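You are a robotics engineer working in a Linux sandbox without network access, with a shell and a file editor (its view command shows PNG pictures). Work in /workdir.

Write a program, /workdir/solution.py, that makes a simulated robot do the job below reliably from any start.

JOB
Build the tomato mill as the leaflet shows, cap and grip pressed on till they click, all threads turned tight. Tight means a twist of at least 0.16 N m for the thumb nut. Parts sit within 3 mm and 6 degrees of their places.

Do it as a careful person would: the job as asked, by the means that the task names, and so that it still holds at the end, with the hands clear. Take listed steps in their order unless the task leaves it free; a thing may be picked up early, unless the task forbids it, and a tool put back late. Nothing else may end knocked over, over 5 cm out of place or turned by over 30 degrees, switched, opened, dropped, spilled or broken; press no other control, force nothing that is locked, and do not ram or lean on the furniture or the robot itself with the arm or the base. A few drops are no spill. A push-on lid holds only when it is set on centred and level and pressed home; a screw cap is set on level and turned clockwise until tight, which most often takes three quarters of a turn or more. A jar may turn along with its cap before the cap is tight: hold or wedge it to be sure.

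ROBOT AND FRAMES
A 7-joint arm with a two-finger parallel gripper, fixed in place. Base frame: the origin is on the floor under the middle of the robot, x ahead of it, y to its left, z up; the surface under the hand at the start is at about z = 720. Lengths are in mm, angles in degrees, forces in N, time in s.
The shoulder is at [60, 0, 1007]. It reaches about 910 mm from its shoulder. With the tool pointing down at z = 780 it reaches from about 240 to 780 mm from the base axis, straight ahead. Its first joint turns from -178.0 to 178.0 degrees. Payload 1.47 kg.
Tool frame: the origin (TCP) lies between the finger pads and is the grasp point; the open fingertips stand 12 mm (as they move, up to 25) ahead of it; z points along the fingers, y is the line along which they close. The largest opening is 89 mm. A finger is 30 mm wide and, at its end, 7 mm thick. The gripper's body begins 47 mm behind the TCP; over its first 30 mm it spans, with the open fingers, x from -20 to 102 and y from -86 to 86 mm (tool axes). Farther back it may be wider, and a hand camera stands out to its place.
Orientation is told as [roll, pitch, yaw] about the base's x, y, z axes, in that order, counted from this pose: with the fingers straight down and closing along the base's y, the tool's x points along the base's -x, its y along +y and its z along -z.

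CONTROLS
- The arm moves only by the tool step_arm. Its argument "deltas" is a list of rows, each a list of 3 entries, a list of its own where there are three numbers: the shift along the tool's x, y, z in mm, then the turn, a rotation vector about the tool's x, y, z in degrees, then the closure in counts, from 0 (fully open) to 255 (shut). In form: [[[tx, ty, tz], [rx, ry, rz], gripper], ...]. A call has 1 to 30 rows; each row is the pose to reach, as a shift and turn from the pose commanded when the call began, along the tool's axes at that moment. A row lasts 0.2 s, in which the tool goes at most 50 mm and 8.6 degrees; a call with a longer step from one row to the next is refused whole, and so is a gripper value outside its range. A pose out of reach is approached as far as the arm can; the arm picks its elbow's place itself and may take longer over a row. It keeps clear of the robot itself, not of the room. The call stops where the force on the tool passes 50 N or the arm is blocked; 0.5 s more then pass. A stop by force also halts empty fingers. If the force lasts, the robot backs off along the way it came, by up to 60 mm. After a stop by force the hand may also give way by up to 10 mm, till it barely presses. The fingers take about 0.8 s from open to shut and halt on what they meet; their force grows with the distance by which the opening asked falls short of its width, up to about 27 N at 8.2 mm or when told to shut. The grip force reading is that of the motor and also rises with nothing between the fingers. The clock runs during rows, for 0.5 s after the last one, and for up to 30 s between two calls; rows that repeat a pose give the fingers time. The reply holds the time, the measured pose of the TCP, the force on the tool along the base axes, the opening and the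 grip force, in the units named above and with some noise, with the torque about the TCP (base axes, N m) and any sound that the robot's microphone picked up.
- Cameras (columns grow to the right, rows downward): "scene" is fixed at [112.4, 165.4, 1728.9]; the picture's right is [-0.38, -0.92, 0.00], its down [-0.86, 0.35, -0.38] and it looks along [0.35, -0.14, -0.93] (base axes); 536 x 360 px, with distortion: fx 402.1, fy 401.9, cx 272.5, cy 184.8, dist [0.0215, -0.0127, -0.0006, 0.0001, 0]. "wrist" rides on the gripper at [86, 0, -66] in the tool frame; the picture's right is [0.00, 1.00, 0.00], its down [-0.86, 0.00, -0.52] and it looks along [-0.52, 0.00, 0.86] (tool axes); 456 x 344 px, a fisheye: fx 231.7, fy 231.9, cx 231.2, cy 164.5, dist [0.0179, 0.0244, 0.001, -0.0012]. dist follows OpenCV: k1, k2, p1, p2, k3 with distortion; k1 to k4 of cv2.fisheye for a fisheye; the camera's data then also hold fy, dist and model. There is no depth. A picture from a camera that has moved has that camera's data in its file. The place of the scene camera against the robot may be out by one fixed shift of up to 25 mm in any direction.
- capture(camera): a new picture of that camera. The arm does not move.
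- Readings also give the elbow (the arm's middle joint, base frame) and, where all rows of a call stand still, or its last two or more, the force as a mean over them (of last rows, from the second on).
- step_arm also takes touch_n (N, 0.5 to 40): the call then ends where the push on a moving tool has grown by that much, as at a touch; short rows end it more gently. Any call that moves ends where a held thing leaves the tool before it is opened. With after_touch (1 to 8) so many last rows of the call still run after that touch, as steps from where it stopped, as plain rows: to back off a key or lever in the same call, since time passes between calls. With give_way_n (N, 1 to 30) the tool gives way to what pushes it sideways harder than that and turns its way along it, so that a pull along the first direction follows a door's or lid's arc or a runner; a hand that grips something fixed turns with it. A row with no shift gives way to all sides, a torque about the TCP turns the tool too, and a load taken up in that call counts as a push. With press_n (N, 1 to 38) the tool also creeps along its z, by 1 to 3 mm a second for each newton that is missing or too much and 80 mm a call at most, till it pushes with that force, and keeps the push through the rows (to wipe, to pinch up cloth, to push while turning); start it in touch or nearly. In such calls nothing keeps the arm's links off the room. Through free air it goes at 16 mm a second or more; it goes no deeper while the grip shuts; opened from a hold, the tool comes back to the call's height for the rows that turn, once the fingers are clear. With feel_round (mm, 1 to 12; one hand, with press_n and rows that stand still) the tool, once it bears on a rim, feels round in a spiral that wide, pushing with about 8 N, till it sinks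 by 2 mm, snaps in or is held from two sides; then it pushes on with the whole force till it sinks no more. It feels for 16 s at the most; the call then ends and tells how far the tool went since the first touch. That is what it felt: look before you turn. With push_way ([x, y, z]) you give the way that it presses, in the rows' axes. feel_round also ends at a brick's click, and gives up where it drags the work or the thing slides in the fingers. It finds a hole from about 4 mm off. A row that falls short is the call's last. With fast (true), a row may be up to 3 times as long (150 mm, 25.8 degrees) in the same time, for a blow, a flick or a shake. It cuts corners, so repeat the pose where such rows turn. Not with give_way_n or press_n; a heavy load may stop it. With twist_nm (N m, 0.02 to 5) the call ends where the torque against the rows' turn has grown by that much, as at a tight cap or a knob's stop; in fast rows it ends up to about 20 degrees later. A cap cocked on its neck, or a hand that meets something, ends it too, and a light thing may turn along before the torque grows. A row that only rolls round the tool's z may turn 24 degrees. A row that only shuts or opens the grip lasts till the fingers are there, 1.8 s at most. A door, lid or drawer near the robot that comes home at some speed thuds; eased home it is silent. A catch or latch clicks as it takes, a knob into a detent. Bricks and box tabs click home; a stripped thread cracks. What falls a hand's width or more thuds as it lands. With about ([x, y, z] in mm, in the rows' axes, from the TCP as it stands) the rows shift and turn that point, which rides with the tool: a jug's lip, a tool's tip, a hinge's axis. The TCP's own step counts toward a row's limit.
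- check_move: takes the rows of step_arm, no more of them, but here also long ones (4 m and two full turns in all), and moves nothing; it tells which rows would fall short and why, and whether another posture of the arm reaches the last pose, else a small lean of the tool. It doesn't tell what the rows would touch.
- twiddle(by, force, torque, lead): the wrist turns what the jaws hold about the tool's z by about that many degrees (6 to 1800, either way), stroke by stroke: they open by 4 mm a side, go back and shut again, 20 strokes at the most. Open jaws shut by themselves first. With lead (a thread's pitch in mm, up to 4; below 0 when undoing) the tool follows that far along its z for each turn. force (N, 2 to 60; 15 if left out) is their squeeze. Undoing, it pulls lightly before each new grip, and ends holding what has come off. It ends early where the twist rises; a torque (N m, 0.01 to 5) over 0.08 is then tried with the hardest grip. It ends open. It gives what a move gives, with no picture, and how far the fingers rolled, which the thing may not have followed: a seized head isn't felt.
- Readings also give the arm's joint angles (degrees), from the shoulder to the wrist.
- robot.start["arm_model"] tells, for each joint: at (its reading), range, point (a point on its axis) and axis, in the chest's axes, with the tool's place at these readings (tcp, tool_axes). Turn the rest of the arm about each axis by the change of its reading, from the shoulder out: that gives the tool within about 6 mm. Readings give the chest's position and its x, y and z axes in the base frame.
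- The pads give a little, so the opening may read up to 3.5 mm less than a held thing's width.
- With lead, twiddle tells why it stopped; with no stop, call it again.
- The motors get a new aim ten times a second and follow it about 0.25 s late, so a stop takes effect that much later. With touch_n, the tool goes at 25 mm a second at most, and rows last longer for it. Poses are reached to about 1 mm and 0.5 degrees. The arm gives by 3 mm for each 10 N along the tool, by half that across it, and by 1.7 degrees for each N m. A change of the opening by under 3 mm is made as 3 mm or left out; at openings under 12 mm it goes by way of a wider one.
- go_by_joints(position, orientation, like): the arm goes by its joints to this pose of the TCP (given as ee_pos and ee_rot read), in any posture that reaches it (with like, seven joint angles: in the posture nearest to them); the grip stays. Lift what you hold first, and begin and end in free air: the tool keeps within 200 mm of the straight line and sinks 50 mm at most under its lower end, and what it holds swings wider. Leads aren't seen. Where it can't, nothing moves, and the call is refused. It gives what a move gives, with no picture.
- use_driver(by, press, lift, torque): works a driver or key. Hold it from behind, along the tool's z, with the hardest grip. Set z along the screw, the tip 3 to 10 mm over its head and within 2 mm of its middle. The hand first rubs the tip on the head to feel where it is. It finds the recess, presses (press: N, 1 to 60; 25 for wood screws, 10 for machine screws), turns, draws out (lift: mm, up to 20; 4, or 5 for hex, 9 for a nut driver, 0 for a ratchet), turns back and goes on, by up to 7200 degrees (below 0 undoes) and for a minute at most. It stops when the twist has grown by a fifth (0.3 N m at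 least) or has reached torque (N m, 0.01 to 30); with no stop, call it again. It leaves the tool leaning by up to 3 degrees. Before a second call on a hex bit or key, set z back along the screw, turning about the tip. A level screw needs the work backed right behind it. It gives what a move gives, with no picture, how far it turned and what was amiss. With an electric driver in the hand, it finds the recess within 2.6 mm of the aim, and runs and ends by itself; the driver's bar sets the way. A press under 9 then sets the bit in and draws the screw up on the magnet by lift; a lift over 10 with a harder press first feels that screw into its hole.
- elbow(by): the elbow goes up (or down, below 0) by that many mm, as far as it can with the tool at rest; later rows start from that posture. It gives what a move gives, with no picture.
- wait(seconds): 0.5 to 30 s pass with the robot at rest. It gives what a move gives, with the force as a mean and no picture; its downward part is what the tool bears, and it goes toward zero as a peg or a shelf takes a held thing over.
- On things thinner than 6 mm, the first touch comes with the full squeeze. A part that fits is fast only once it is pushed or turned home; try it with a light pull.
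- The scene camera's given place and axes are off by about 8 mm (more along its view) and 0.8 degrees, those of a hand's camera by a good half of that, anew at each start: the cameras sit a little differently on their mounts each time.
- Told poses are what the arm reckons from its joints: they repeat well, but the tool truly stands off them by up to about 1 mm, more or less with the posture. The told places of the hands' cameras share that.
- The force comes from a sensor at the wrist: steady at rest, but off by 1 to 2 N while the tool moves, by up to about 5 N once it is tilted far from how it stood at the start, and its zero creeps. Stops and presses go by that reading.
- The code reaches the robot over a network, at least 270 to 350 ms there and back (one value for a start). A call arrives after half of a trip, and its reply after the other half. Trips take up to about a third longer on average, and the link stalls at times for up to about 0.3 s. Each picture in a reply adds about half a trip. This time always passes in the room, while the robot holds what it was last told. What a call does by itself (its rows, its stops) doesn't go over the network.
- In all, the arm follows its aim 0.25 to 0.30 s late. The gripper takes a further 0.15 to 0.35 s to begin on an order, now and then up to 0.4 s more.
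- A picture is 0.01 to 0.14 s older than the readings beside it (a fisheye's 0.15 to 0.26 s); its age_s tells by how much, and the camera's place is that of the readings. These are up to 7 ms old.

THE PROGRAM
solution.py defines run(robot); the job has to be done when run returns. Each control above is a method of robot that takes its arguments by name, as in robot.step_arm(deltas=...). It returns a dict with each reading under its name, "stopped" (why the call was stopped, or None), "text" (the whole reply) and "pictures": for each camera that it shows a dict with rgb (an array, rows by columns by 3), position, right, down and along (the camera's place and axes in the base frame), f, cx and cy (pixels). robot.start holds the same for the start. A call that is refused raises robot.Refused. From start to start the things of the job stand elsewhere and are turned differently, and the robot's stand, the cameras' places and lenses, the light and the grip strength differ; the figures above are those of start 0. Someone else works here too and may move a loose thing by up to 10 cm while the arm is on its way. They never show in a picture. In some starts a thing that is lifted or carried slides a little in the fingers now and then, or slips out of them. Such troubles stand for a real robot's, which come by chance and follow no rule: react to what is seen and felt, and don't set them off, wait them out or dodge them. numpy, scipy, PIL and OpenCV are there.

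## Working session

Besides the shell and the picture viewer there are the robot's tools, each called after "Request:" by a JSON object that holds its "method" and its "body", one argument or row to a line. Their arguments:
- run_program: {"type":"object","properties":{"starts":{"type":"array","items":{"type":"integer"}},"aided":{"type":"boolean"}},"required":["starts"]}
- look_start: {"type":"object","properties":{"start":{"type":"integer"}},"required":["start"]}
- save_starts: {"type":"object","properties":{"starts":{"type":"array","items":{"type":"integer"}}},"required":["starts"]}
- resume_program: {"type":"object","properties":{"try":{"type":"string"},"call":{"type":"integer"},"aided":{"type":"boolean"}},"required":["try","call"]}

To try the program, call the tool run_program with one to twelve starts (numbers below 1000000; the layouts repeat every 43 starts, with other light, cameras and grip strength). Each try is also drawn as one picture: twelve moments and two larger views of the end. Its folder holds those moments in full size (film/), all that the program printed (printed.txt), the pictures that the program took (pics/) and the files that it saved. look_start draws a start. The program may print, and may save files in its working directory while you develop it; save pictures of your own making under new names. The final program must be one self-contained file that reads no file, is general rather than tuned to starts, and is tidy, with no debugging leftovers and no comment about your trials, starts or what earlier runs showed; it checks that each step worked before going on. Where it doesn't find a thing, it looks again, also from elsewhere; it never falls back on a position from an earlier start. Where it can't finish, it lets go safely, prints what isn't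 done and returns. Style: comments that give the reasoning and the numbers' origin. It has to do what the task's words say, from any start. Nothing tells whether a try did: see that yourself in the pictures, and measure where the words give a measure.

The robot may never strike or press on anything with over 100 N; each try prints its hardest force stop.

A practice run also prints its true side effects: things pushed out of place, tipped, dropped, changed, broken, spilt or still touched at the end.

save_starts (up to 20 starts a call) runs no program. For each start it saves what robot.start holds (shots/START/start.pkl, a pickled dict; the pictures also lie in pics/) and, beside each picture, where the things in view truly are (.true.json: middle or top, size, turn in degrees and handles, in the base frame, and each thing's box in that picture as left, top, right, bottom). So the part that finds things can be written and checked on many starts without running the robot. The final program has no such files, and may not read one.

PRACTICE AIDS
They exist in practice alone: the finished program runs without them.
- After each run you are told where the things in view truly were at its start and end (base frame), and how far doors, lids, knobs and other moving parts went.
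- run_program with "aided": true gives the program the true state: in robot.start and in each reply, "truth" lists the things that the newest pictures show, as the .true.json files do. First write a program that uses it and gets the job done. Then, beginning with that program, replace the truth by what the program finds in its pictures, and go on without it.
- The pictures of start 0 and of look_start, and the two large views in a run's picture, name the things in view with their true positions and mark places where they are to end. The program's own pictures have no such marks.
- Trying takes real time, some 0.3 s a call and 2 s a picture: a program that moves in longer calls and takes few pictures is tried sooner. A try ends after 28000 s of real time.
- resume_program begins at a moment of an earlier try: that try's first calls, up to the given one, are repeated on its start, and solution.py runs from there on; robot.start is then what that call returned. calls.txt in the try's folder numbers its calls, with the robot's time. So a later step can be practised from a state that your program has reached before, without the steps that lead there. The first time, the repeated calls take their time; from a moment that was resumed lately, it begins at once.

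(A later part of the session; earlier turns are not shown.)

```bash
cd /workdir/dev; cat src/75_hands.py; cat src/80_build.py
```

```text
# ---------------------------------------------------------------- taking and setting down

class Handler(Worker):
    """Takes parts up, keeps an eye on them in the hand, and sets them down."""

    def take(self, thing, views, plan):
        arm, planned = self.arm, self.resting(thing)
        self.planner.failed.append(plan.pick)
        arm.jaws(plan.opening)
        self.go(backed(plan.pick, STAND_OFF))
        view = self.look()
        fit([[thing]], views + [view], self.things, (3, 3, 3, 0.01, 0.01, 0.01 if thing.kind in SMALL else 3), (4, 2, 1.5))
        if agreement(thing, [view], self.things) < SURE / 2:
            self.planner.failed.pop()
            raise Trouble(f'the {thing.kind} has been moved')
        self.grasp(thing, self.resting(thing) @ planned.inverse() @ plan.pick, plan)
        self.planner.failed.pop()
        if thing.kind == 'paddle' and planned.tilt < 3:     # it stood on a peg, which is as grey as the board
            self.things.append(Thing('peg', planned))
        self.check(arm.line(arm.aim.shifted(Z * LIFT), 10))

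    def grasp(self, thing, pick, plan):
        arm = self.arm
        if norm(backed(pick, STAND_OFF).p - arm.aim.p) > 10 or twist(pick, arm.aim) > 10:
            arm.jaws(plan.opening)
            self.go(backed(pick, STAND_OFF))
        self.check(arm.line(backed(pick, 30)))
        if not arm.line(pick, 2.5, touch_n=5) and norm(arm.pose.p - pick.p) > 2.5:
            raise Trouble(f'the fingers met something on their way to the {thing.kind}')
        arm.jaws(0)
        if not max(plan.hold.width - 4.5, 1) < arm.width < plan.hold.width + 3:
            arm.jaws(plan.opening)
            raise Trouble(f'the fingers did not close on the {thing.kind}')
        # The pads centre the part between them; a round wall they centre along their width too.
        missed = arm.pose.local(pick.p) * [thing.kind not in ('bowl', 'hopper'), 0, 1]
        self.held, self.in_hand, self.span = thing, plan.hold.tool.inverse().shifted(missed), arm.width
        self.things.remove(thing)

    def check_grip(self):
        if self.held and self.arm.width < max(self.span - 4.5, 1):
            kind, self.held = self.held.kind, None
            raise Trouble(f'the {kind} has slipped out')

    def see_in_hand(self):
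        """A picture, which also tells how the part sits between the fingers now.

        One picture cannot tell nearer from higher. Unless the part has clearly slid, its place
        across the pads is known better from how it was taken, and only its height is put right.
        """
        self.check_grip()
        view = self.look()
        (seen,), view.load = view.load, []
        closing, pinch = view.tool.R[:, 1], view.tool(Z * 15)
        axes = np.array([unit(np.cross(closing, Z)), unit(closing * [1, 1, 0]), Z]).T

        def tried(spread, drop=0, pitch=0):
            one = Thing(seen.kind, seen.pose.turned(turn(closing * pitch), pinch).shifted(-Z * drop))
            fit([[one]], [view], self.things, spread, (8, 6, 4, 3, 2, 1.5), axes, pinch)
            return edge_agreement(one, [view], self.things), one

        sag = 0.02 if seen.kind in SMALL + ('sieve',) else 1.5    # only a large part shows a small lean
        firm = tried((0.05, 2, 3, sag, sag, 0.02))
        slid = max((tried((4, 2, 6, sag, 15, 0.02), drop, pitch) for drop in (0, 7) for pitch in (0, -12, 12, -30, 30)),
                   key=lambda pair: pair[0])
        score, seen = slid if slid[0] > firm[0] + 0.12 else firm
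        self.in_hand, view.load = view.tool.inverse() @ seen.pose, [seen]
        if score < SURE / 2:
            raise Trouble(f'the {seen.kind} is not to be made out in the hand')
        return view

    def let_go(self):
        """Open the fingers and draw them back; the part is then one of the things on the table."""
        arm, thing = self.arm, self.held
        thing.pose, self.held = arm.pose @ self.in_hand, None
        self.things.append(thing)
        arm.jaws(max(self.span + 9, 14))
        self.check(arm.line(backed(arm.aim, 20), 5))
        self.check(arm.line(backed(arm.aim, STAND_OFF - 20)))

    def free_place(self, thing):
        """The best free place on a board for a part: near it, in easy reach and away from the edges."""
        def cost(place):
            free = min(t.distance(place[None] + 15 * Z, 200) for t in self.but(thing, *boards)) - thing.shape.radius
            far = abs(norm((place - self.kinematics.shoulder)[:2]) - 480)
            return 8 * max(45 - free, 0) + max(110 - free, 0) + max(far - 90, 0) + norm(place - thing.middle) / 8

        boards = [t for t in self.things if t.kind == 'board']
        if not boards:
            raise Trouble('no board to put things on')
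        return min((board.pose((x, y, 10)) for board in boards for x in range(-75, 76, 25) for y in range(-100, 101, 25)), key=cost)

    def ways_to_put(self, thing, place):
        """Sets of poses for a part at this place, each with the tilt at which it comes to rest; the most useful first.

        Where the fingers are in the way, it may drop a little or be left to tip: from 25 degrees
        (15 for the two slender parts) it falls upright, from 105 degrees on its side.
        """
        tips = 15 if thing.kind in ('grip', 'bush') else 25
        ways = [(0, 0, 0), (0, 0, 4), (0, tips, 0), (0, tips, 4), (90, 90, 0), (90, 90, 4), (90, 105, 0), (90, 105, 4), (180, 180, 0)]
        for rest, tilt, gap in ways[:9 if thing.kind in SMALL else 6 if thing.kind == 'crank' else 2]:
            leans = [turn((X if thing.kind == 'crank' else Y) * a) for a in {tilt, -tilt % 360}]
            yield rest, [rested(thing.kind, turn(Z * yaw) @ lean, place, BOARD + gap).pose
                         for lean in leans for yaw in range(0, 360, 20)]

    def set_down(self, goal):
        """Set the part in the hand on a board."""
        self.go((goal @ self.in_hand.inverse()).shifted(Z * HOVER))
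        self.see_in_hand()
        tool = goal @ self.in_hand.inverse()
        self.check(self.arm.line(tool.shifted(Z * 15)))
        self.arm.line(tool.shifted(-Z * 1.5), 1.2, touch_n=3)
        self.let_go()

    def put_aside(self):
        """Get rid of the part in the hand, however it sits there: upright if that can be done, at worst as it hangs."""
        place = self.free_place(self.held)
        hanging = [[rested(self.held.kind, turn(Z * yaw) @ DOWN @ self.in_hand.R, place, BOARD + gap).pose
                    for yaw in range(0, 360, 30)] for gap in (0, 5, 12)]
        for goals in [goals for _, goals in self.ways_to_put(self.held, place)] + hanging:
            if goal := self.planner.best(self.in_hand.inverse(), self.span, self.span + 8, goals, HOVER, self.things, 0):
                return self.set_down(goal)
        raise Trouble(f'no place for the {self.held.kind}')

    def rearrange(self, thing, views):
        """Move a part that cannot be taken as needed to a free place, as near upright as can be. Could it be moved?"""
        placed, place = Thing(thing.kind, self.resting(thing)), self.free_place(thing)
        for tilt, goals in self.ways_to_put(thing, place):
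            gain = placed.pose.tilt - tilt
            if gain > 10 or gain > -12 and norm(place - thing.middle) > 40:
                for starts in (alike(thing.kind, placed.pose), roughly(placed)):
                    if plan := self.planner.plan(holds(thing.kind), thing.kind, starts, goals, HOVER, self.but(thing)):
                        self.take(thing, views, plan)
                        self.set_down(plan.goal)
                        return True
        return False

    def withdraw(self):
        """After trouble: back out of whatever the hand is in. A part that has slipped out is lost for now."""
        arm = self.arm
        arm.wait(0.5)
        if self.held and arm.width < max(self.span - 4.5, 1):
            self.held = None
        for _ in range(8):
            if self.clear(arm.aim, arm.q, 7):
                break
            arm.line(arm.aim.shifted(Z * 20) if self.held else backed(arm.aim, 20), 2.5, touch_n=12)


HOVER = 28.0    # a part waits this far above where it first touches, so that the camera sees both


# ---------------------------------------------------------------- the leaflet's steps

class Step(NamedTuple):
    kind: str
    on: str             # the part that guides it
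    height: float       # of its origin over the table
    entry: float        # this far above its place it first meets its guide
    aside: float = 0    # from the guide's axis
    proud: float = 0    # it stays this far above its place till it is turned or pressed home


STEPS = [Step('bowl', 'stand', 12, 5), Step('hopper', 'stand', 67.4, 60), Step('sieve', 'hopper', 70.6, 12),
         Step('paddle', 'sieve', 73.8, 20), Step('weight', 'paddle', 107.8, 91),
         Step('sleeve', 'stand', 133, 44, -POST), Step('sleeve', 'stand', 133, 44, POST),
         Step('bar', 'stand', 153, 45), Step('bush', 'paddle', 153.4, 45),
         Step('nut', 'stand', 163, 14, -POST, 8), Step('nut', 'stand', 163, 14, POST, 8),
         Step('crank', 'paddle', 175, 24), Step('cap', 'paddle', 189.5, 10, 0, 2), Step('grip', 'crank', 183.2, 25, 60, 4)]
CRANK, CAP, GRIP = STEPS[-3:]


class Builder(Handler):
    """Puts the parts in their places."""

    astray = False      # the mill was not seen where it was thought to be

    def built(self, kind):
        return next(thing for thing in self.mill if thing.kind == kind)

    def goals(self, step):
        """The poses in which the part may end. The leaflet has the paddle's gap, and so the crank, under the bar."""
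        guide = self.built(step.on).pose
        period = {'paddle': 180, 'hopper': 180, 'bar': 180, 'crank': 360}.get(step.kind, 15)
        if step.kind == 'grip':     # the crank droops on its square, and its pin with it
            place = guide @ Pose((step.aside, 0, 8.2))
        else:
            place = upright([*guide(X * step.aside)[:2], self.stand.pose.p[2] + step.height],
                            (guide if step.kind == 'crank' else self.stand.pose).yaw)
        return [place @ upright((0, 0, 0), a) for a in range(0, 360, period)]

    def goal_near(self, step, pose):
        return min(self.goals(step), key=lambda goal: twist(goal, pose))

    def fit_holds(self, kind):
        """A nut is turned about the tool's axis. Else a leaning hand is less exact: only the weight needs it, to pass the shaft."""
        lean = {'nut': 0, 'weight': 45}.get(kind, 30)
        return [hold for hold in holds(kind) if abs(hold.lean) <= lean and (lean or norm(hold.tool.p[:2]) < 0.1)]

    def fetch(self, step):
        """Get the part into the hand, held so that it can go on the mill; gives the pose that it is to have there."""
        for _ in range(5):
            thing, views = self.find(step.kind)
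            placed = Thing(thing.kind, self.resting(thing))
            for starts in [alike(thing.kind, placed.pose)] + [roughly(placed)] * (thing.kind not in SMALL):
                plan = self.planner.plan(self.fit_holds(step.kind), step.kind, starts, self.goals(step),
                                         step.entry + HOVER, self.but(thing))
                if plan:
                    self.take(thing, views, plan)
                    return plan.goal
            if not self.rearrange(thing, views):
                near = [t for t in self.loose() if t is not thing and t.distance(thing.middle[None]) < 60]
                near.sort(key=lambda t: t.distance(thing.middle[None]))
                if not any((views := self.locate(other)) and self.rearrange(other, views) for other in near):
                    self.planner.failed.clear()
                    break
        raise Trouble(f'no way to take the {step.kind}')

    def see_mill(self, views):
        """Bring the mill as a whole onto the pictures. It is taken to be where it was, unless they clearly say otherwise."""
        before, fits = [thing.pose for thing in self.mill], []
        for spread, reaches in (((0.15, 0.15, 0.08, 0.001, 0.001, 0.1), (3, 2, 1.5)),
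                                ((5, 5, 0.08, 0.001, 0.001, 3), (12, 9, 6, 4, 3, 2, 1.5))):
            fit([self.mill], views, self.things, spread, reaches)
            fits.append((max(agreement(thing, views[-1:], self.things) for thing in self.mill[:3]), [t.pose for t in self.mill]))
            if fits[0][0] > 2 * SURE:
                break
        score, poses = fits[-1] if fits[-1][0] > fits[0][0] + 0.1 else fits[0]
        for thing, pose in zip(self.mill, poses if score > SURE else before):
            thing.pose = pose
        if score <= SURE:
            self.astray = True
            raise Trouble('the mill is not where it was')

    def find_mill(self):
        """Look for the mill from above, within the 10 cm by which someone may have moved it."""
        for arc in ARCS:
            found = identify('stand', self.sweep(*arc), self.but(*self.mill), self.stand.middle, 130)
            for pose in [stand.pose for stand, _ in found[:1]] + [self.stand.pose]:
                pose = min(alike('stand', pose), key=lambda one: twist(one, self.stand.pose))
                move = pose @ self.stand.pose.inverse()
                for thing in self.mill:
                    thing.pose = move @ thing.pose
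                views = self.look_at(self.stand, 3)
                fit([self.mill], views, self.things, FLAT, (14, 10, 7, 5, 3, 2, 1.5))
                if agreement(self.stand, views, self.things) > SURE:
                    self.astray = False
                    return
        raise Trouble('the mill is not to be found')

    def see_guide(self, step, views):
        """Sieve, paddle and crank have some play in the mill."""
        guide = self.built(step.on)
        if step.on in ('sieve', 'paddle', 'crank'):
            spread = (0.3, 0.3, 0.05, 0.1, 2 if step.on == 'crank' else 0.1, 4)
            fit([[guide]], views, self.things, spread, (5, 3, 2, 1.5), guide.pose.R, guide.pose.p)

    def aim(self, step, goal):
        """Look at part and mill from two sides and wait over the place; gives the part's goal as seen from there."""
        high, views = max(step.entry + HOVER, TABLE + 200 - goal.p[2]), []     # the posts end 177 mm over the table
        aside = [(goal @ self.in_hand.inverse()).turned(turn(Z * a), goal.p).shifted(Z * high) for a in (70, -70, 45, -45, 0)]
        aside = [(ease - k // 2, tool) for k, tool in enumerate(aside) if (ease := self.planner.ease([tool], self.things)) is not None
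                 and self.clear(tool, self.kinematics.inverse(tool), 7)]
        for _, tool in sorted(aside, key=lambda pair: -pair[0])[:1]:
            self.go(tool)
            views.append(self.see_in_hand())
            self.see_mill(views)
        for _ in range(3):
            for goals in ([self.goal_near(step, goal)], self.goals(step)):
                goal = self.planner.best(self.in_hand.inverse(), self.span, self.span + 6, goals, step.entry, self.things, TOUCHING)
                if goal:
                    break
            if goal is None or step.kind == 'nut' and (self.in_hand.tilt < 177 or norm(self.in_hand.p[:2]) > 2):
                break
            tool = goal @ self.in_hand.inverse()
            self.go(tool.shifted(goal.axis * (step.entry + HOVER)))
            views = views[:1] + [self.see_in_hand()]
            self.see_mill(views)
            self.see_guide(step, views)
            goal = self.goal_near(step, goal)
            seen = goal @ self.in_hand.inverse()
            if norm(seen.p - tool.p) < 3 and twist(seen, tool) < 2.5:
                return goal
        raise Trouble(f'the {step.kind} sits badly in the hand')

    def lower(self, step, goal):
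        """Let the part down over its guide; True if it gets as far as it can go without force."""
        arm, seat, up = self.arm, goal @ self.in_hand.inverse(), goal.axis
        self.check(arm.line(seat.shifted(up * (step.entry + 5))))
        heights = [np.inf] * 2
        while True:
            arm.sink(seat, up)
            self.check_grip()
            heights.append((arm.pose.p - seat.p) @ up)
            if heights[-1] < step.proud + 3:
                return True
            if heights[-1] > heights[-3] - 4:       # two goes at it have brought nothing
                break
            arm.press(8, 2, up, feel_round=3)
        self.check(arm.line(arm.aim.shifted(up * (step.entry + HOVER - heights[-1])), 2.5, touch_n=12))
        return False

    def insert(self, step, goal):
        """Put the part in the hand on the mill and let go of it; True if it needs nothing more."""
        for _ in range(3):
            goal = self.aim(step, goal)
            if self.lower(step, goal):
                home = self.screw() if step.kind == 'nut' else not step.proud
                self.let_go()
                return home
        raise Trouble(f'the {step.kind} does not go on')

    def screw(self):
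        """Some 6.5 turns of the 1.25 mm thread, up to half as much again as the twist that counts as tight."""
        for _ in range(6):
            if not self.arm.read(self.robot.twiddle(by=1440, force=15, torque=0.24, lead=1.25)):
                break
        return 'torque asked' in str(self.arm.stopped)

    def tighten(self, nut):
        """Take hold again of a nut that is on its post; True if it gets tight."""
        self.regrip(nut, self.fit_holds('nut'))
        tight = self.screw()
        self.let_go()
        return tight

    def regrip(self, thing, choice, swing=0):
        """Take hold of a part on the mill, so that the hand can go this far round the mill's axis with it."""
        others, hub = self.but(thing), self.built('paddle').pose.p
        for hold in choice:
            places = [pose for pose in alike(thing.kind, thing.pose) if self.planner.ease(
                [(pose @ hold.tool).turned(turn(Z * a), hub) for a in (0, swing / 2, swing)], others) is not None]
            if place := self.planner.best(hold.tool, hold.width, hold.width + 15, places, 0, others, 0):
                return self.grasp(thing, place @ hold.tool, Plan(hold, place @ hold.tool, hold.width + 15, place))
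        raise Trouble(f'no way to take the {thing.kind} again')

    def press(self, thing):
        """Push cap or grip with the shut fingertips, harder and harder; True if it clicks."""
        arm, up, others = self.arm, thing.pose.axis, self.but(thing)
        hold = Pose(Z * (2 * thing.shape.middle[2] + tip_reach(0)), DOWN)
        place = self.planner.best(hold, 0, 0, alike(thing.kind, thing.pose), 0, others, 0)
        if not place:
            raise Trouble(f'no way to press the {thing.kind}')
        top = place @ hold
        arm.jaws(0)
        self.go(top.shifted(up * 15))
        arm.line(top.shifted(-up * 4), 1.2, touch_n=2)
        for force in (10, 14, 18, 24, 30):
            arm.press(force, 8, up)
            if clicked := arm.hears('snap', 'click'):
                break
        arm.press(1.5, 10, up)      # to ease off: the arm has given by a good 10 mm
        self.check(arm.line(top.shifted(up * 30), 5))
        return clicked

    def swing(self, grip, angle):
        """Take the grip and turn the crank by it. Once let go, the crank falls back by its 4 degrees of play on the square."""
        arm, hub, play = self.arm, self.built('paddle').pose.p, np.copysign(4, angle)
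        self.regrip(grip, self.fit_holds('grip'), angle + play)
        start = arm.aim
        arm.step([start.turned(turn(Z * a), hub) for a in np.linspace(0, angle + play, 30)], touch_n=10)
        self.check_grip()
        gone = turn_of(arm.pose.R @ start.R.T)[2] - play
        self.let_go()
        for thing in (self.built('paddle'), self.built('crank')):
            thing.pose = thing.pose.turned(turn(Z * gone), hub)
        grip.pose = self.goal_near(GRIP, grip.pose)

    def pinch(self, grip):
        """Squeeze grip and crank together between the fingers; True if it clicks.

        A push from above would tip the crank, which then levers the cap off. To leave room for
        a finger under it, the crank is swung off the bar.
        """
        arm, crank, options = self.arm, self.built('crank'), []
        level, others = upright(self.goals(CRANK)[0].p, crank.pose.yaw), self.but(crank, grip)
        for angle, way, side in itertools.product((0, 45, -45, 65, -65, 90, -90), range(75, 286, 15), (90, -90)):
            # Crank and grip are 48 mm high together; the fingertips go 9 mm past their middle.
            tool = level @ backed(Pose((60, 0, 24.5), turn(Z * way) @ turn(Y * 90) @ turn(Z * side)), tip_reach(48) - 9)
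            way_in = [backed(tool, d).turned(turn(Z * angle), level.p) for d in (0, 20, STAND_OFF)]
            if min(room(pose, 64, others) for pose in way_in) > 3 and (ease := self.planner.ease(way_in, others)) is not None:
                options.append((ease - abs(angle) / 100, angle, crank.pose.inverse() @ tool))
        if not options:
            return False
        _, angle, hold = max(options, key=lambda option: option[0])
        if angle:
            self.swing(grip, angle)
        tool = crank.pose @ hold
        arm.jaws(64)
        self.go(backed(tool, STAND_OFF))
        self.check(arm.line(tool, 2.5, touch_n=4))
        arm.jaws(0)
        arm.wait(1)
        arm.jaws(64)
        self.check(arm.line(backed(tool, STAND_OFF), 5) and arm.line(self.raised(arm.aim, 1020)[0]))
        return arm.hears('snap', 'click')

    def fasten(self, thing):
        """Turn or press home a part that is on its guide; True if that was felt or heard."""
        if thing.kind == 'nut':
            return self.tighten(thing)
        return thing.kind == 'grip' and self.pinch(thing) or self.press(thing)

    def inspect(self, step, thing):
        """How high over its place is the part? None if it is not on its guide: then it is loose again, or lost."""
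        thing.pose = self.goal_near(step, thing.pose)
        self.things = self.but(thing) + [thing]     # even one that slipped out may have dropped onto its guide
        self.arm.jaws(WIDEST)
        views = self.look_at(thing)
        self.see_mill(views)
        if step.kind == 'grip':
            self.see_guide(step, views)
        goal, fits = self.goal_near(step, thing.pose), []
        spread = (2, 2, 2, 0.02, 3 if step.kind == 'crank' else 0.02, 0.02 if step.kind in SMALL else 4)
        for height in np.arange(0, step.proud + 1, 4):
            thing.pose = goal @ Pose(Z * height)
            fit([[thing]], views, self.things, spread, (6, 4, 3, 2, 1.5), goal.R, goal.p)
            fits.append((agreement(thing, views, self.things), thing.pose))
        score, thing.pose = max(fits, key=lambda pair: pair[0])
        off = goal.local(thing.pose.p)
        if score > SURE and norm(off[:2]) < 2.6 and -2.6 < off[2] < step.proud + 2.6:
            return off[2]
        best, score = settle(thing, views, self.things, 3, resting=False)
        thing.pose = best.pose
        if score < SURE:
            self.things.remove(thing)
        return None

    def do(self, step):
        """One step of the leaflet, tried till the pictures show it done."""
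        thing, home, trouble = None, False, None
        self.planner.failed.clear()
        for _ in range(12):
            try:
                if self.held:
                    thing = None
                    self.put_aside()
                if self.astray:
                    self.find_mill()
                if thing is None:
                    goal = self.fetch(step)
                    thing, home = self.held, not step.proud
                    home = self.insert(step, goal)
                height = self.inspect(step, thing)
                if height is None:
                    thing, trouble = None, f'the {step.kind} does not stay in its place'
                elif home and height < 2.6:
                    return self.mill.append(thing)
                else:
                    trouble = f'the {step.kind} does not go home'
                    home = self.fasten(thing)
            except (Trouble, self.robot.Refused) as error:
                trouble = error
                self.withdraw()
        raise Trouble(trouble)

    def finish(self):
        """Leave the crank along the bar, as the leaflet shows it, and the cap fast even if it was heard to pop off."""
        crank, cap, grip = self.mill[-3:]
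        loose, trouble = False, 'the crank does not stay along the bar'
        for _ in range(6):
            try:
                off = wrap(crank.pose.yaw - self.stand.pose.yaw, 180)
                if loose := loose or self.arm.hears('pop'):
                    trouble, loose = 'the cap does not stay on', not self.press(cap)
                elif abs(off) > 2.5:
                    self.swing(grip, -off)
                else:
                    return
                if self.inspect(GRIP, grip) is None:
                    break
            except (Trouble, self.robot.Refused) as error:
                trouble = error
                self.withdraw()
                if self.held:
                    self.let_go()
        raise Trouble(trouble)

    def leave(self):
        """Set down what is still in the hand, and take the hand up and away from the mill."""
        with contextlib.suppress(Trouble, self.robot.Refused):
            self.withdraw()
            if self.held:
                self.put_aside()
            self.check(self.arm.line(self.raised(self.arm.aim, 1040)[0], touch_n=10))


def run(robot):
    builder = Builder(robot)
    try:
        builder.survey()
        for step in STEPS:
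            builder.do(step)
        builder.finish()
        print('The mill is built.')
    except (Trouble, robot.Refused) as trouble:
        left = [step.kind for step in STEPS[max(len(builder.mill) - 1, 0):]]
        print(f'Not finished: {trouble}. Still to be fitted: {", ".join(left) or "nothing"}.')
    builder.leave()
```

```bash
cd /workdir/dev; cat src/10_geom.py src/30_parts.py src/60_grasp.py
```

```text
import contextlib
import functools
import itertools
from typing import NamedTuple

import cv2
import numpy as np
from scipy.spatial import KDTree
from scipy.spatial.transform import Rotation

X, Y, Z = np.eye(3)
DOWN = np.diag([-1.0, 1.0, -1.0])   # the tool's axes at roll = pitch = yaw = 0


class Trouble(Exception):
    """A step did not work out; the caller may try it again."""


# ---------------------------------------------------------------- geometry

def norm(v):
    return np.linalg.norm(v, axis=-1)


def unit(v):
    v = np.asarray(v, float)
    return v / np.maximum(norm(v), 1e-12)[..., None]


def turn(vector):
    """Rotation matrix of a rotation vector in degrees."""
    return cv2.Rodrigues(np.radians(np.asarray(vector, float)))[0]


def turn_of(matrix):
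    return Rotation.from_matrix(matrix).as_rotvec(degrees=True)


def angle_between(a, b):
    return np.degrees(np.arctan2(norm(np.cross(a, b)), np.dot(a, b)))


def swing(a, b):
    """The smallest rotation that takes direction a to direction b."""
    axis = np.cross(a, b)
    if norm(axis) < 1e-9:
        axis = np.cross(a, X if abs(a[0]) < 0.9 else Y)
    return turn(unit(axis) * angle_between(a, b))


def heading(v):
    return np.degrees(np.arctan2(v[1], v[0]))


def wrap(angle, period=360.0):
    return (angle + period / 2) % period - period / 2


class Pose:
    """A rigid placement; a @ b chains two, a(points) places points."""

    def __init__(self, p=(0, 0, 0), R=None):
        self.p = np.array(p, float)
        self.R = np.eye(3) if R is None else np.array(R, float)

    def __matmul__(self, other):
        return Pose(self(other.p), self.R @ other.R)

    def __call__(self, points):
        return np.asarray(points, float) @ self.R.T + self.p

    def local(self, points):
        return (np.asarray(points, float) - self.p) @ self.R

    def inverse(self):
        return Pose(-self.p @ self.R, self.R.T)

    def shifted(self, shift):
        return Pose(self.p + shift, self.R)

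    def turned(self, R, about=None):
        about = self.p if about is None else about
        return Pose(about + R @ (self.p - about), R @ self.R)

    @property
    def axis(self):
        return self.R[:, 2]

    @property
    def tilt(self):
        return angle_between(self.axis, Z)

    @property
    def yaw(self):
        return heading((swing(self.axis, Z) @ self.R)[:, 0])


def upright(p, yaw=0.0):
    return Pose(p, turn(Z * yaw))


def twist(a, b):
    """The angle by which two poses are turned against each other."""
    return norm(turn_of(a.R.T @ b.R))


def between(a, b, share):
    return Pose(a.p + (b.p - a.p) * share, a.R @ turn(turn_of(a.R.T @ b.R) * share))


# ---------------------------------------------------------------- the kit
# Sizes (mm) are those of the parts, measured in close pictures. Each part's
# origin is under its middle as it stands in the mill, z up.

TABLE = 720.0     # the surface under the hand
BOARD = 730.0     # the top of the two boards on which the parts are laid out
POST = 92.0       # the posts stand this far to either side of the mill's axis


def post(x):
    return Lathe([(0, 10), (9, 10), (9, 117), (4, 117), (4, 174.5), (3, 176.5), (0, 176.5)], x)


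def tube(bore, radius, height):
    return Shape([Lathe([(bore, 0), (radius, 0), (radius, height), (bore, height)])])


SHAPES = {
    'stand': Shape([Box((-110, 110), (-70, 70), (0, 10)), post(-POST), post(POST),
                    Lathe([(42.5, 10), (46.5, 10), (46.5, 14.5), (42.5, 14.5)])]),
    'bowl': Shape([Lathe([(0, 0), (39, 0), (52, 25), (57, 50.5), (54, 50.5), (35.5, 4), (0, 4)])]),
    'hopper': Shape([Lathe([(43, 0), (53, 0), (53, 3), (69.7, 55.5), (66, 55.5), (49.5, 3), (43, 3)]),
                     Box((68, 106), (-13, 13), (50, 65.6)), Box((-106, -68), (-13, 13), (50, 65.6))],
                    [rod(4.6, 49.8, 65.8, x) for x in (-POST, POST)]),
    'sieve': Shape([Lathe([(0, 0), (48.5, 0), (48.5, 3), (6, 3), (6, 22.5), (0, 22.5)])]),
    'paddle': Shape([Lathe([(6.5, 0), (11, 0), (11, 34), (5, 34), (5, 101), (0, 101), (0, 21), (6.5, 21)]),
                     Box((-3.2, 3.2), (-3.2, 3.2), (101, 115)), rod(2.6, 115, 124.6), Blade(44, 0, 330, 30.5, 3.5)]),
    'weight': tube(5.4, 20, 16),
    'sleeve': tube(4.5, 10, 20),
    'bar': Shape([Box((-106, 106), (-15, 15), (0, 10))],
                 [rod(4.6, -0.2, 10.2, -POST), rod(4.6, -0.2, 10.2, POST), rod(8.5, -0.2, 10.2)]),
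    'bush': Shape([Lathe([(5.3, 0), (8, 0), (8, 10), (13, 10), (13, 20), (5.3, 20)])]),
    'nut': Shape([Lathe([(4.2, 0), (8.3, 0), (8.3, 4), (14, 4), (14, 15), (4.2, 15)])]),
    'crank': Shape([Box((-10, 10), (-10, 10), (0, 12.4)), Box((10, 68), (-7.8, 7.8), (0.3, 8.2)), rod(4, 8.2, 33.4, 60)],
                   [Box((-3.55, 3.55), (-3.55, 3.55), (-0.2, 12.6))]),
    'cap': Shape([Lathe([(3, 0), (9.4, 0), (9.4, 12.8), (6.5, 16), (0, 16), (0, 10), (3, 10)])]),
    'grip': Shape([Lathe([(4.1, 0), (11, 0), (11, 35), (8, 38), (0, 38), (0, 27), (4.1, 27)])]),
    'peg': Shape([rod(6, 0, 17)]),
    'board': Shape([Box((-135, 135), (-160, 160), (0, 10))]),
    'leaflet': Shape([Box((-210, 210), (0, 297), (-3, 0))]),
}

# How many there are of each part; in this order they are looked for, the easiest first.
COUNT = {'hopper': 1, 'bowl': 1, 'paddle': 1, 'sieve': 1, 'bar': 1, 'weight': 1,
         'sleeve': 2, 'nut': 2, 'cap': 1, 'bush': 1, 'crank': 1, 'grip': 1}
SMALL = ('weight', 'sleeve', 'bush', 'nut', 'cap', 'grip')    # round, and can lie any way up
REVERSIBLE = ('weight', 'sleeve', 'bar')                      # the same either way up
# After this turn about the vertical a thing at rest looks the same again; the others are round.
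PERIOD = {'stand': 180, 'hopper': 180, 'bar': 180, 'board': 180, 'grip': 180, 'paddle': 360, 'crank': 360}
# Ways to lie, where the footprint depends on it; the leaflet leans at 63 degrees.
RESTS = {'grip': [turn(Y * 90), turn(Y * 0)], 'crank': [turn(X * a) for a in (0, 90)], 'leaflet': [turn(X * 63)]}
# Height over the table of what shows of a thing from above; 20 for the small parts.
SEEN_AT = {'stand': 10, 'board': 10, 'sieve': 12, 'hopper': 50, 'bowl': 50, 'paddle': 28}


class Thing:
    def __init__(self, kind, pose):
        self.kind, self.shape, self.pose = kind, SHAPES[kind], pose

    @property
    def middle(self):
        return self.pose(self.shape.middle)

    def turn_over(self):
        self.pose = self.pose @ Pose().turned(turn(X * 180), self.shape.middle)

    def distance(self, points, within=60.0):
        """Least distance of these points from the thing, or `within` if that is less."""
        local = self.pose.local(points)
        local = local[(np.abs(local - self.shape.middle) < self.shape.box.half + within).all(1)]
        return self.shape.distance(local).min(initial=within)


# ---------------------------------------------------------------- grasps

class Hold(NamedTuple):
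    tool: Pose      # the TCP in the part's frame
    width: float    # of the part between the pads
    lean: float     # of the fingers against the part's axis
    cost: float


def sites(kind):
    """Where the pads may meet a part, each as (frame, width, half height of the contact).

    The frame's y is the line of closing and its z runs down the contact.
    """
    def across(width, bottom, top, x=0.0, spin=0):
        return Pose((x, 0, (bottom + top) / 2), turn(Z * spin) @ DOWN), width, (top - bottom) / 2

    def wall(radius, z, slope, spins):
        frames = [Pose((0, radius, z), turn(-X * slope) @ DOWN @ turn(Z * flip)) for flip in (0, 180)]
        return [(upright((0, 0, 0), spin) @ frame, 5, 10) for spin in spins for frame in frames]

    return {'bowl': wall(53.8, 41, 11, [0]), 'hopper': wall(64.6, 46, 17.3, [0, -20, 20, -40, 40]),
            'sieve': [across(12, 5, 22.5)], 'paddle': [across(10, 72, 101, 0, a) for a in range(0, 360, 15)],
            'weight': [across(40, 0, 16)], 'sleeve': [across(20, 0, 20)], 'bush': [across(26, 10, 20)],
            'bar': [across(30, 0, 10, x) for x in (0, -30, 30)], 'nut': [across(28, 4, 15)],
            'crank': [across(20, 0, 12.4, 0, a) for a in (0, 180)] + [across(78, 0, 8.2, 29, a) for a in (90, 270)],
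            'cap': [across(19, 0, 12.8)], 'grip': [across(22, 10, 35)]}[kind]


@functools.cache
def holds(kind):
    """Ways to hold a part, the best first: fingers along its axis, much of it between the pads, and centred."""
    found = []
    leans = range(-180, 180, 15) if kind in SMALL + ('crank',) else range(-45, 46, 15)
    for (frame, width, half), lean, side, depth in itertools.product(
            sites(kind), leans, (0, -6, 6, -11, 11), (-2, 0.5, 3, 5.5, 8, 11, 15)):
        R = turn(Y * lean)      # the contact's middle lies `depth` behind the fingertips and `side` off their middle
        contact = np.outer(np.linspace(-half, half, 21), Z) @ R + (side, 0, -depth)
        covered = 2 * half * np.mean((np.abs(contact[:, 0]) <= 14) & (contact[:, 2] <= -0.5))
        if covered >= 4.5:
            tool = frame @ Pose(R @ (-side, 0, depth - tip_reach(width)), R)
            cost = abs(lean) / 15 + 12 / covered + abs(side) / 15 + abs(frame.p[0]) / 20 + abs(depth - half) / 20
            found.append(Hold(tool, width, lean, cost + (kind == 'hopper') * abs(frame.p[0]) / 40))
    return sorted(found, key=lambda hold: hold.cost)


def alike(kind, pose):
    """All the poses in which the part looks and fits the same."""
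    spins = np.arange(0, 360, PERIOD.get(kind, 15))
    if kind in SMALL:       # one of these keeps the line of closing level, however the part leans
        spins = np.arange(0, 360, 15) + heading(pose.R[2])
    poses = [pose @ upright((0, 0, 0), a) for a in spins]
    return poses + [p @ Pose().turned(turn(X * 180), SHAPES[kind].middle) for p in poses if kind in REVERSIBLE]


def roughly(thing):
    """Poses up to 16 degrees nearer upright than the part's own: closing pads pull it straight by that much."""
    tips = [turn(unit(np.cross(thing.pose.axis, Z)) * a) for a in (8, 16)]
    return [pose for R in tips for pose in alike(thing.kind, thing.pose.turned(R, thing.middle))]


TOUCHING = -1.5     # with this much to spare the fingertips just touch


def room(tool, width, things, tips_only=False):
    """The hand's spare distance from the table and from these things, up to 10 mm; below 0 is too close.

    It needs 1.5 mm at the fingertips and more farther back, where errors of angle count too.
    """
    local = hand_points(round(width))
    if tips_only:
        local = local[local[:, 2] > tip_reach(width) - 1]
    points, needed = tool(local), 1.5 + 0.04 * np.maximum(norm(local[:, ::2]) - 30, 0)
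    spare = min((points[:, 2] - TABLE - needed).min(), 10.0)
    for thing in things:
        if spare >= TOUCHING and norm(thing.middle - tool.p) < thing.shape.radius + (70 if tips_only else 310):
            inner = thing.pose.local(points)
            near = (np.abs(inner - thing.shape.middle) < thing.shape.box.half + 22).all(1)
            spare = (thing.shape.distance(inner[near]) - needed[near]).min(initial=spare)
    return spare


def backed(tool, distance):
    return tool.shifted(-tool.axis * distance)


class Plan(NamedTuple):
    hold: Hold
    pick: Pose      # the tool as it takes the part
    opening: float
    goal: Pose      # the part where it is set down


STAND_OFF = 50.0    # from this far back the hand has its last look before it takes a part
LIFT = 45.0         # a part goes straight up this far, past its neighbours


class Planner:
    """Finds poses of the hand that the arm can reach and in which it touches nothing it should not."""

    def __init__(self, kinematics):
        self.kinematics = kinematics
        self.failed = []    # poses of the tool that were of no use

    def ease(self, tools, things):
        """How comfortably the arm reaches all these poses, from 0 down; None if it does not."""
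        q, ease = None, 0.0
        for tool in tools:
            q = self.kinematics.inverse(tool, q)
            if q is None or abs(q[6]) > 160 or not self.kinematics.clear(q, things, 78):
                return None
            # Least comfortable: the elbow nearly straight, the wrist straight or much twisted, the hand rolled far.
            ease = min(ease, -max(50 - q[3], 0) / 10 - max(25 - abs(q[5]), 0) / 8 - abs(q[4]) / 60 - abs(q[6]) / 120)
        return ease

    def promising(self, tool, width, things, least):
        """A quick test: the fingers point within 65 degrees of down, their tips are free, and it has not failed before."""
        return (tool.axis[2] < -0.42 and not any(norm(tool.p - f.p) < 12 and twist(tool, f) < 25 for f in self.failed)
                and room(tool, width, things, True) >= least)

    def rate(self, tool, width, opening, rise, things, least):
        """How good a place this is to take or leave a part that goes `rise` mm straight up.

        None if it is out of reach, or if the hand has less than `least` to spare there.
        """
        if not self.promising(tool, width, things, least) or (spare := room(tool, opening, things)) < least:
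            return None
        ease = self.ease([tool, tool.shifted(Z * rise), backed(tool, STAND_OFF)], things)
        if ease is None:
            return None
        way = [(backed(tool, d), opening) for d in (10, 22, 35, STAND_OFF)]
        way += [(tool.shifted(Z * h), width) for h in np.linspace(0, rise, 4)]
        for pose, gap in way:
            if (spare := min(spare, room(pose, gap, things))) < least:
                return None
        return ease + min(spare, 6) / 3

    def best(self, tool, width, opening, poses, rise, things, least):
        """The best of these poses for a part that is held by `tool`, or None."""
        rated = [(self.rate(pose @ tool, width, opening, rise, things, least), pose) for pose in poses]
        return max((pair for pair in rated if pair[0] is not None), key=lambda pair: pair[0], default=(0, None))[1]

    def plan(self, choice, kind, starts, goals, rise, others):
        """The best of these holds with which the part can be taken at a start and set down at a goal; or None."""
        alone, hopeless = Thing(kind, Pose(Z * 2 * TABLE)), set()
        ranked = sorted((hold.cost + extra, k, least) for k, hold in enumerate(choice) for least, extra in ((1.2, 0), (0, 0.6)))
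        for _, k, least in ranked:      # a hold that leaves next to no room counts as a worse one
            hold = choice[k]
            if k in hopeless or not (any(self.promising(start @ hold.tool, hold.width, others, 0) for start in starts) and any(
                    room(goal @ hold.tool, hold.width, others) >= 0 for goal in goals[::len(goals) // 9 + 1])):
                hopeless.add(k)
                continue
            for opening in np.minimum(max(hold.width, 10) + np.array([15, 8]), WIDEST):
                if all(room(backed(alone.pose @ hold.tool, d), opening, [alone]) > -0.5 for d in (0, 15, 30)):
                    start = self.best(hold.tool, hold.width, opening, starts, LIFT, others, least)
                    if start:
                        goal = self.best(hold.tool, hold.width, hold.width + 8, goals, rise, others, least)
                        if goal:
                            return Plan(hold, start @ hold.tool, opening, goal)
                        break
        return None

    def viewpoints(self, camera, thing, distance, others, count):
        """Poses from which the camera sees the thing from close by, from sides well apart."""
        outward, options = turn(Z * heading(thing.middle - self.kinematics.shoulder)), []
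        screens = [t for t in others if t.kind != 'board']
        for farther, lean in itertools.product((0, 40, 80, 130), (0, 15, 30, -15, 42)):
            found = []
            for roll in range(30, 331, 30):
                tool = backed(Pose(thing.middle, outward @ turn(-Y * lean) @ turn(Z * roll) @ DOWN), distance + farther)
                if room(tool, WIDEST, others + [thing]) >= 10 and self.ease([tool], others) is not None:
                    eye, points = (tool @ camera.mount).p, thing.pose(thing.shape.coat)
                    hidden = [t.shape.blocks(t.pose.local(points), t.pose.local(eye), -0.5) for t in screens]
                    found.append((roll, tool, np.any(hidden, axis=0).mean()))
            for chosen in itertools.combinations(found, count):
                rolls, tools, hidden = zip(*chosen)
                if (np.diff(rolls) >= 60).all():    # best: little hidden, close, upright and 120 degrees apart
                    spread = norm(180 + 60 * np.arange(1 - count, count, 2) - rolls)
                    options.append((max(hidden) + farther / 400 + abs(lean) / 300 + spread / 600, tools))
            if options and min(cost for cost, _ in options) < 0.3 + farther / 150:
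                break
        if not options:
            raise Trouble(f'no place from which to see the {thing.kind}')
        return list(min(options, key=lambda option: option[0])[1])
```

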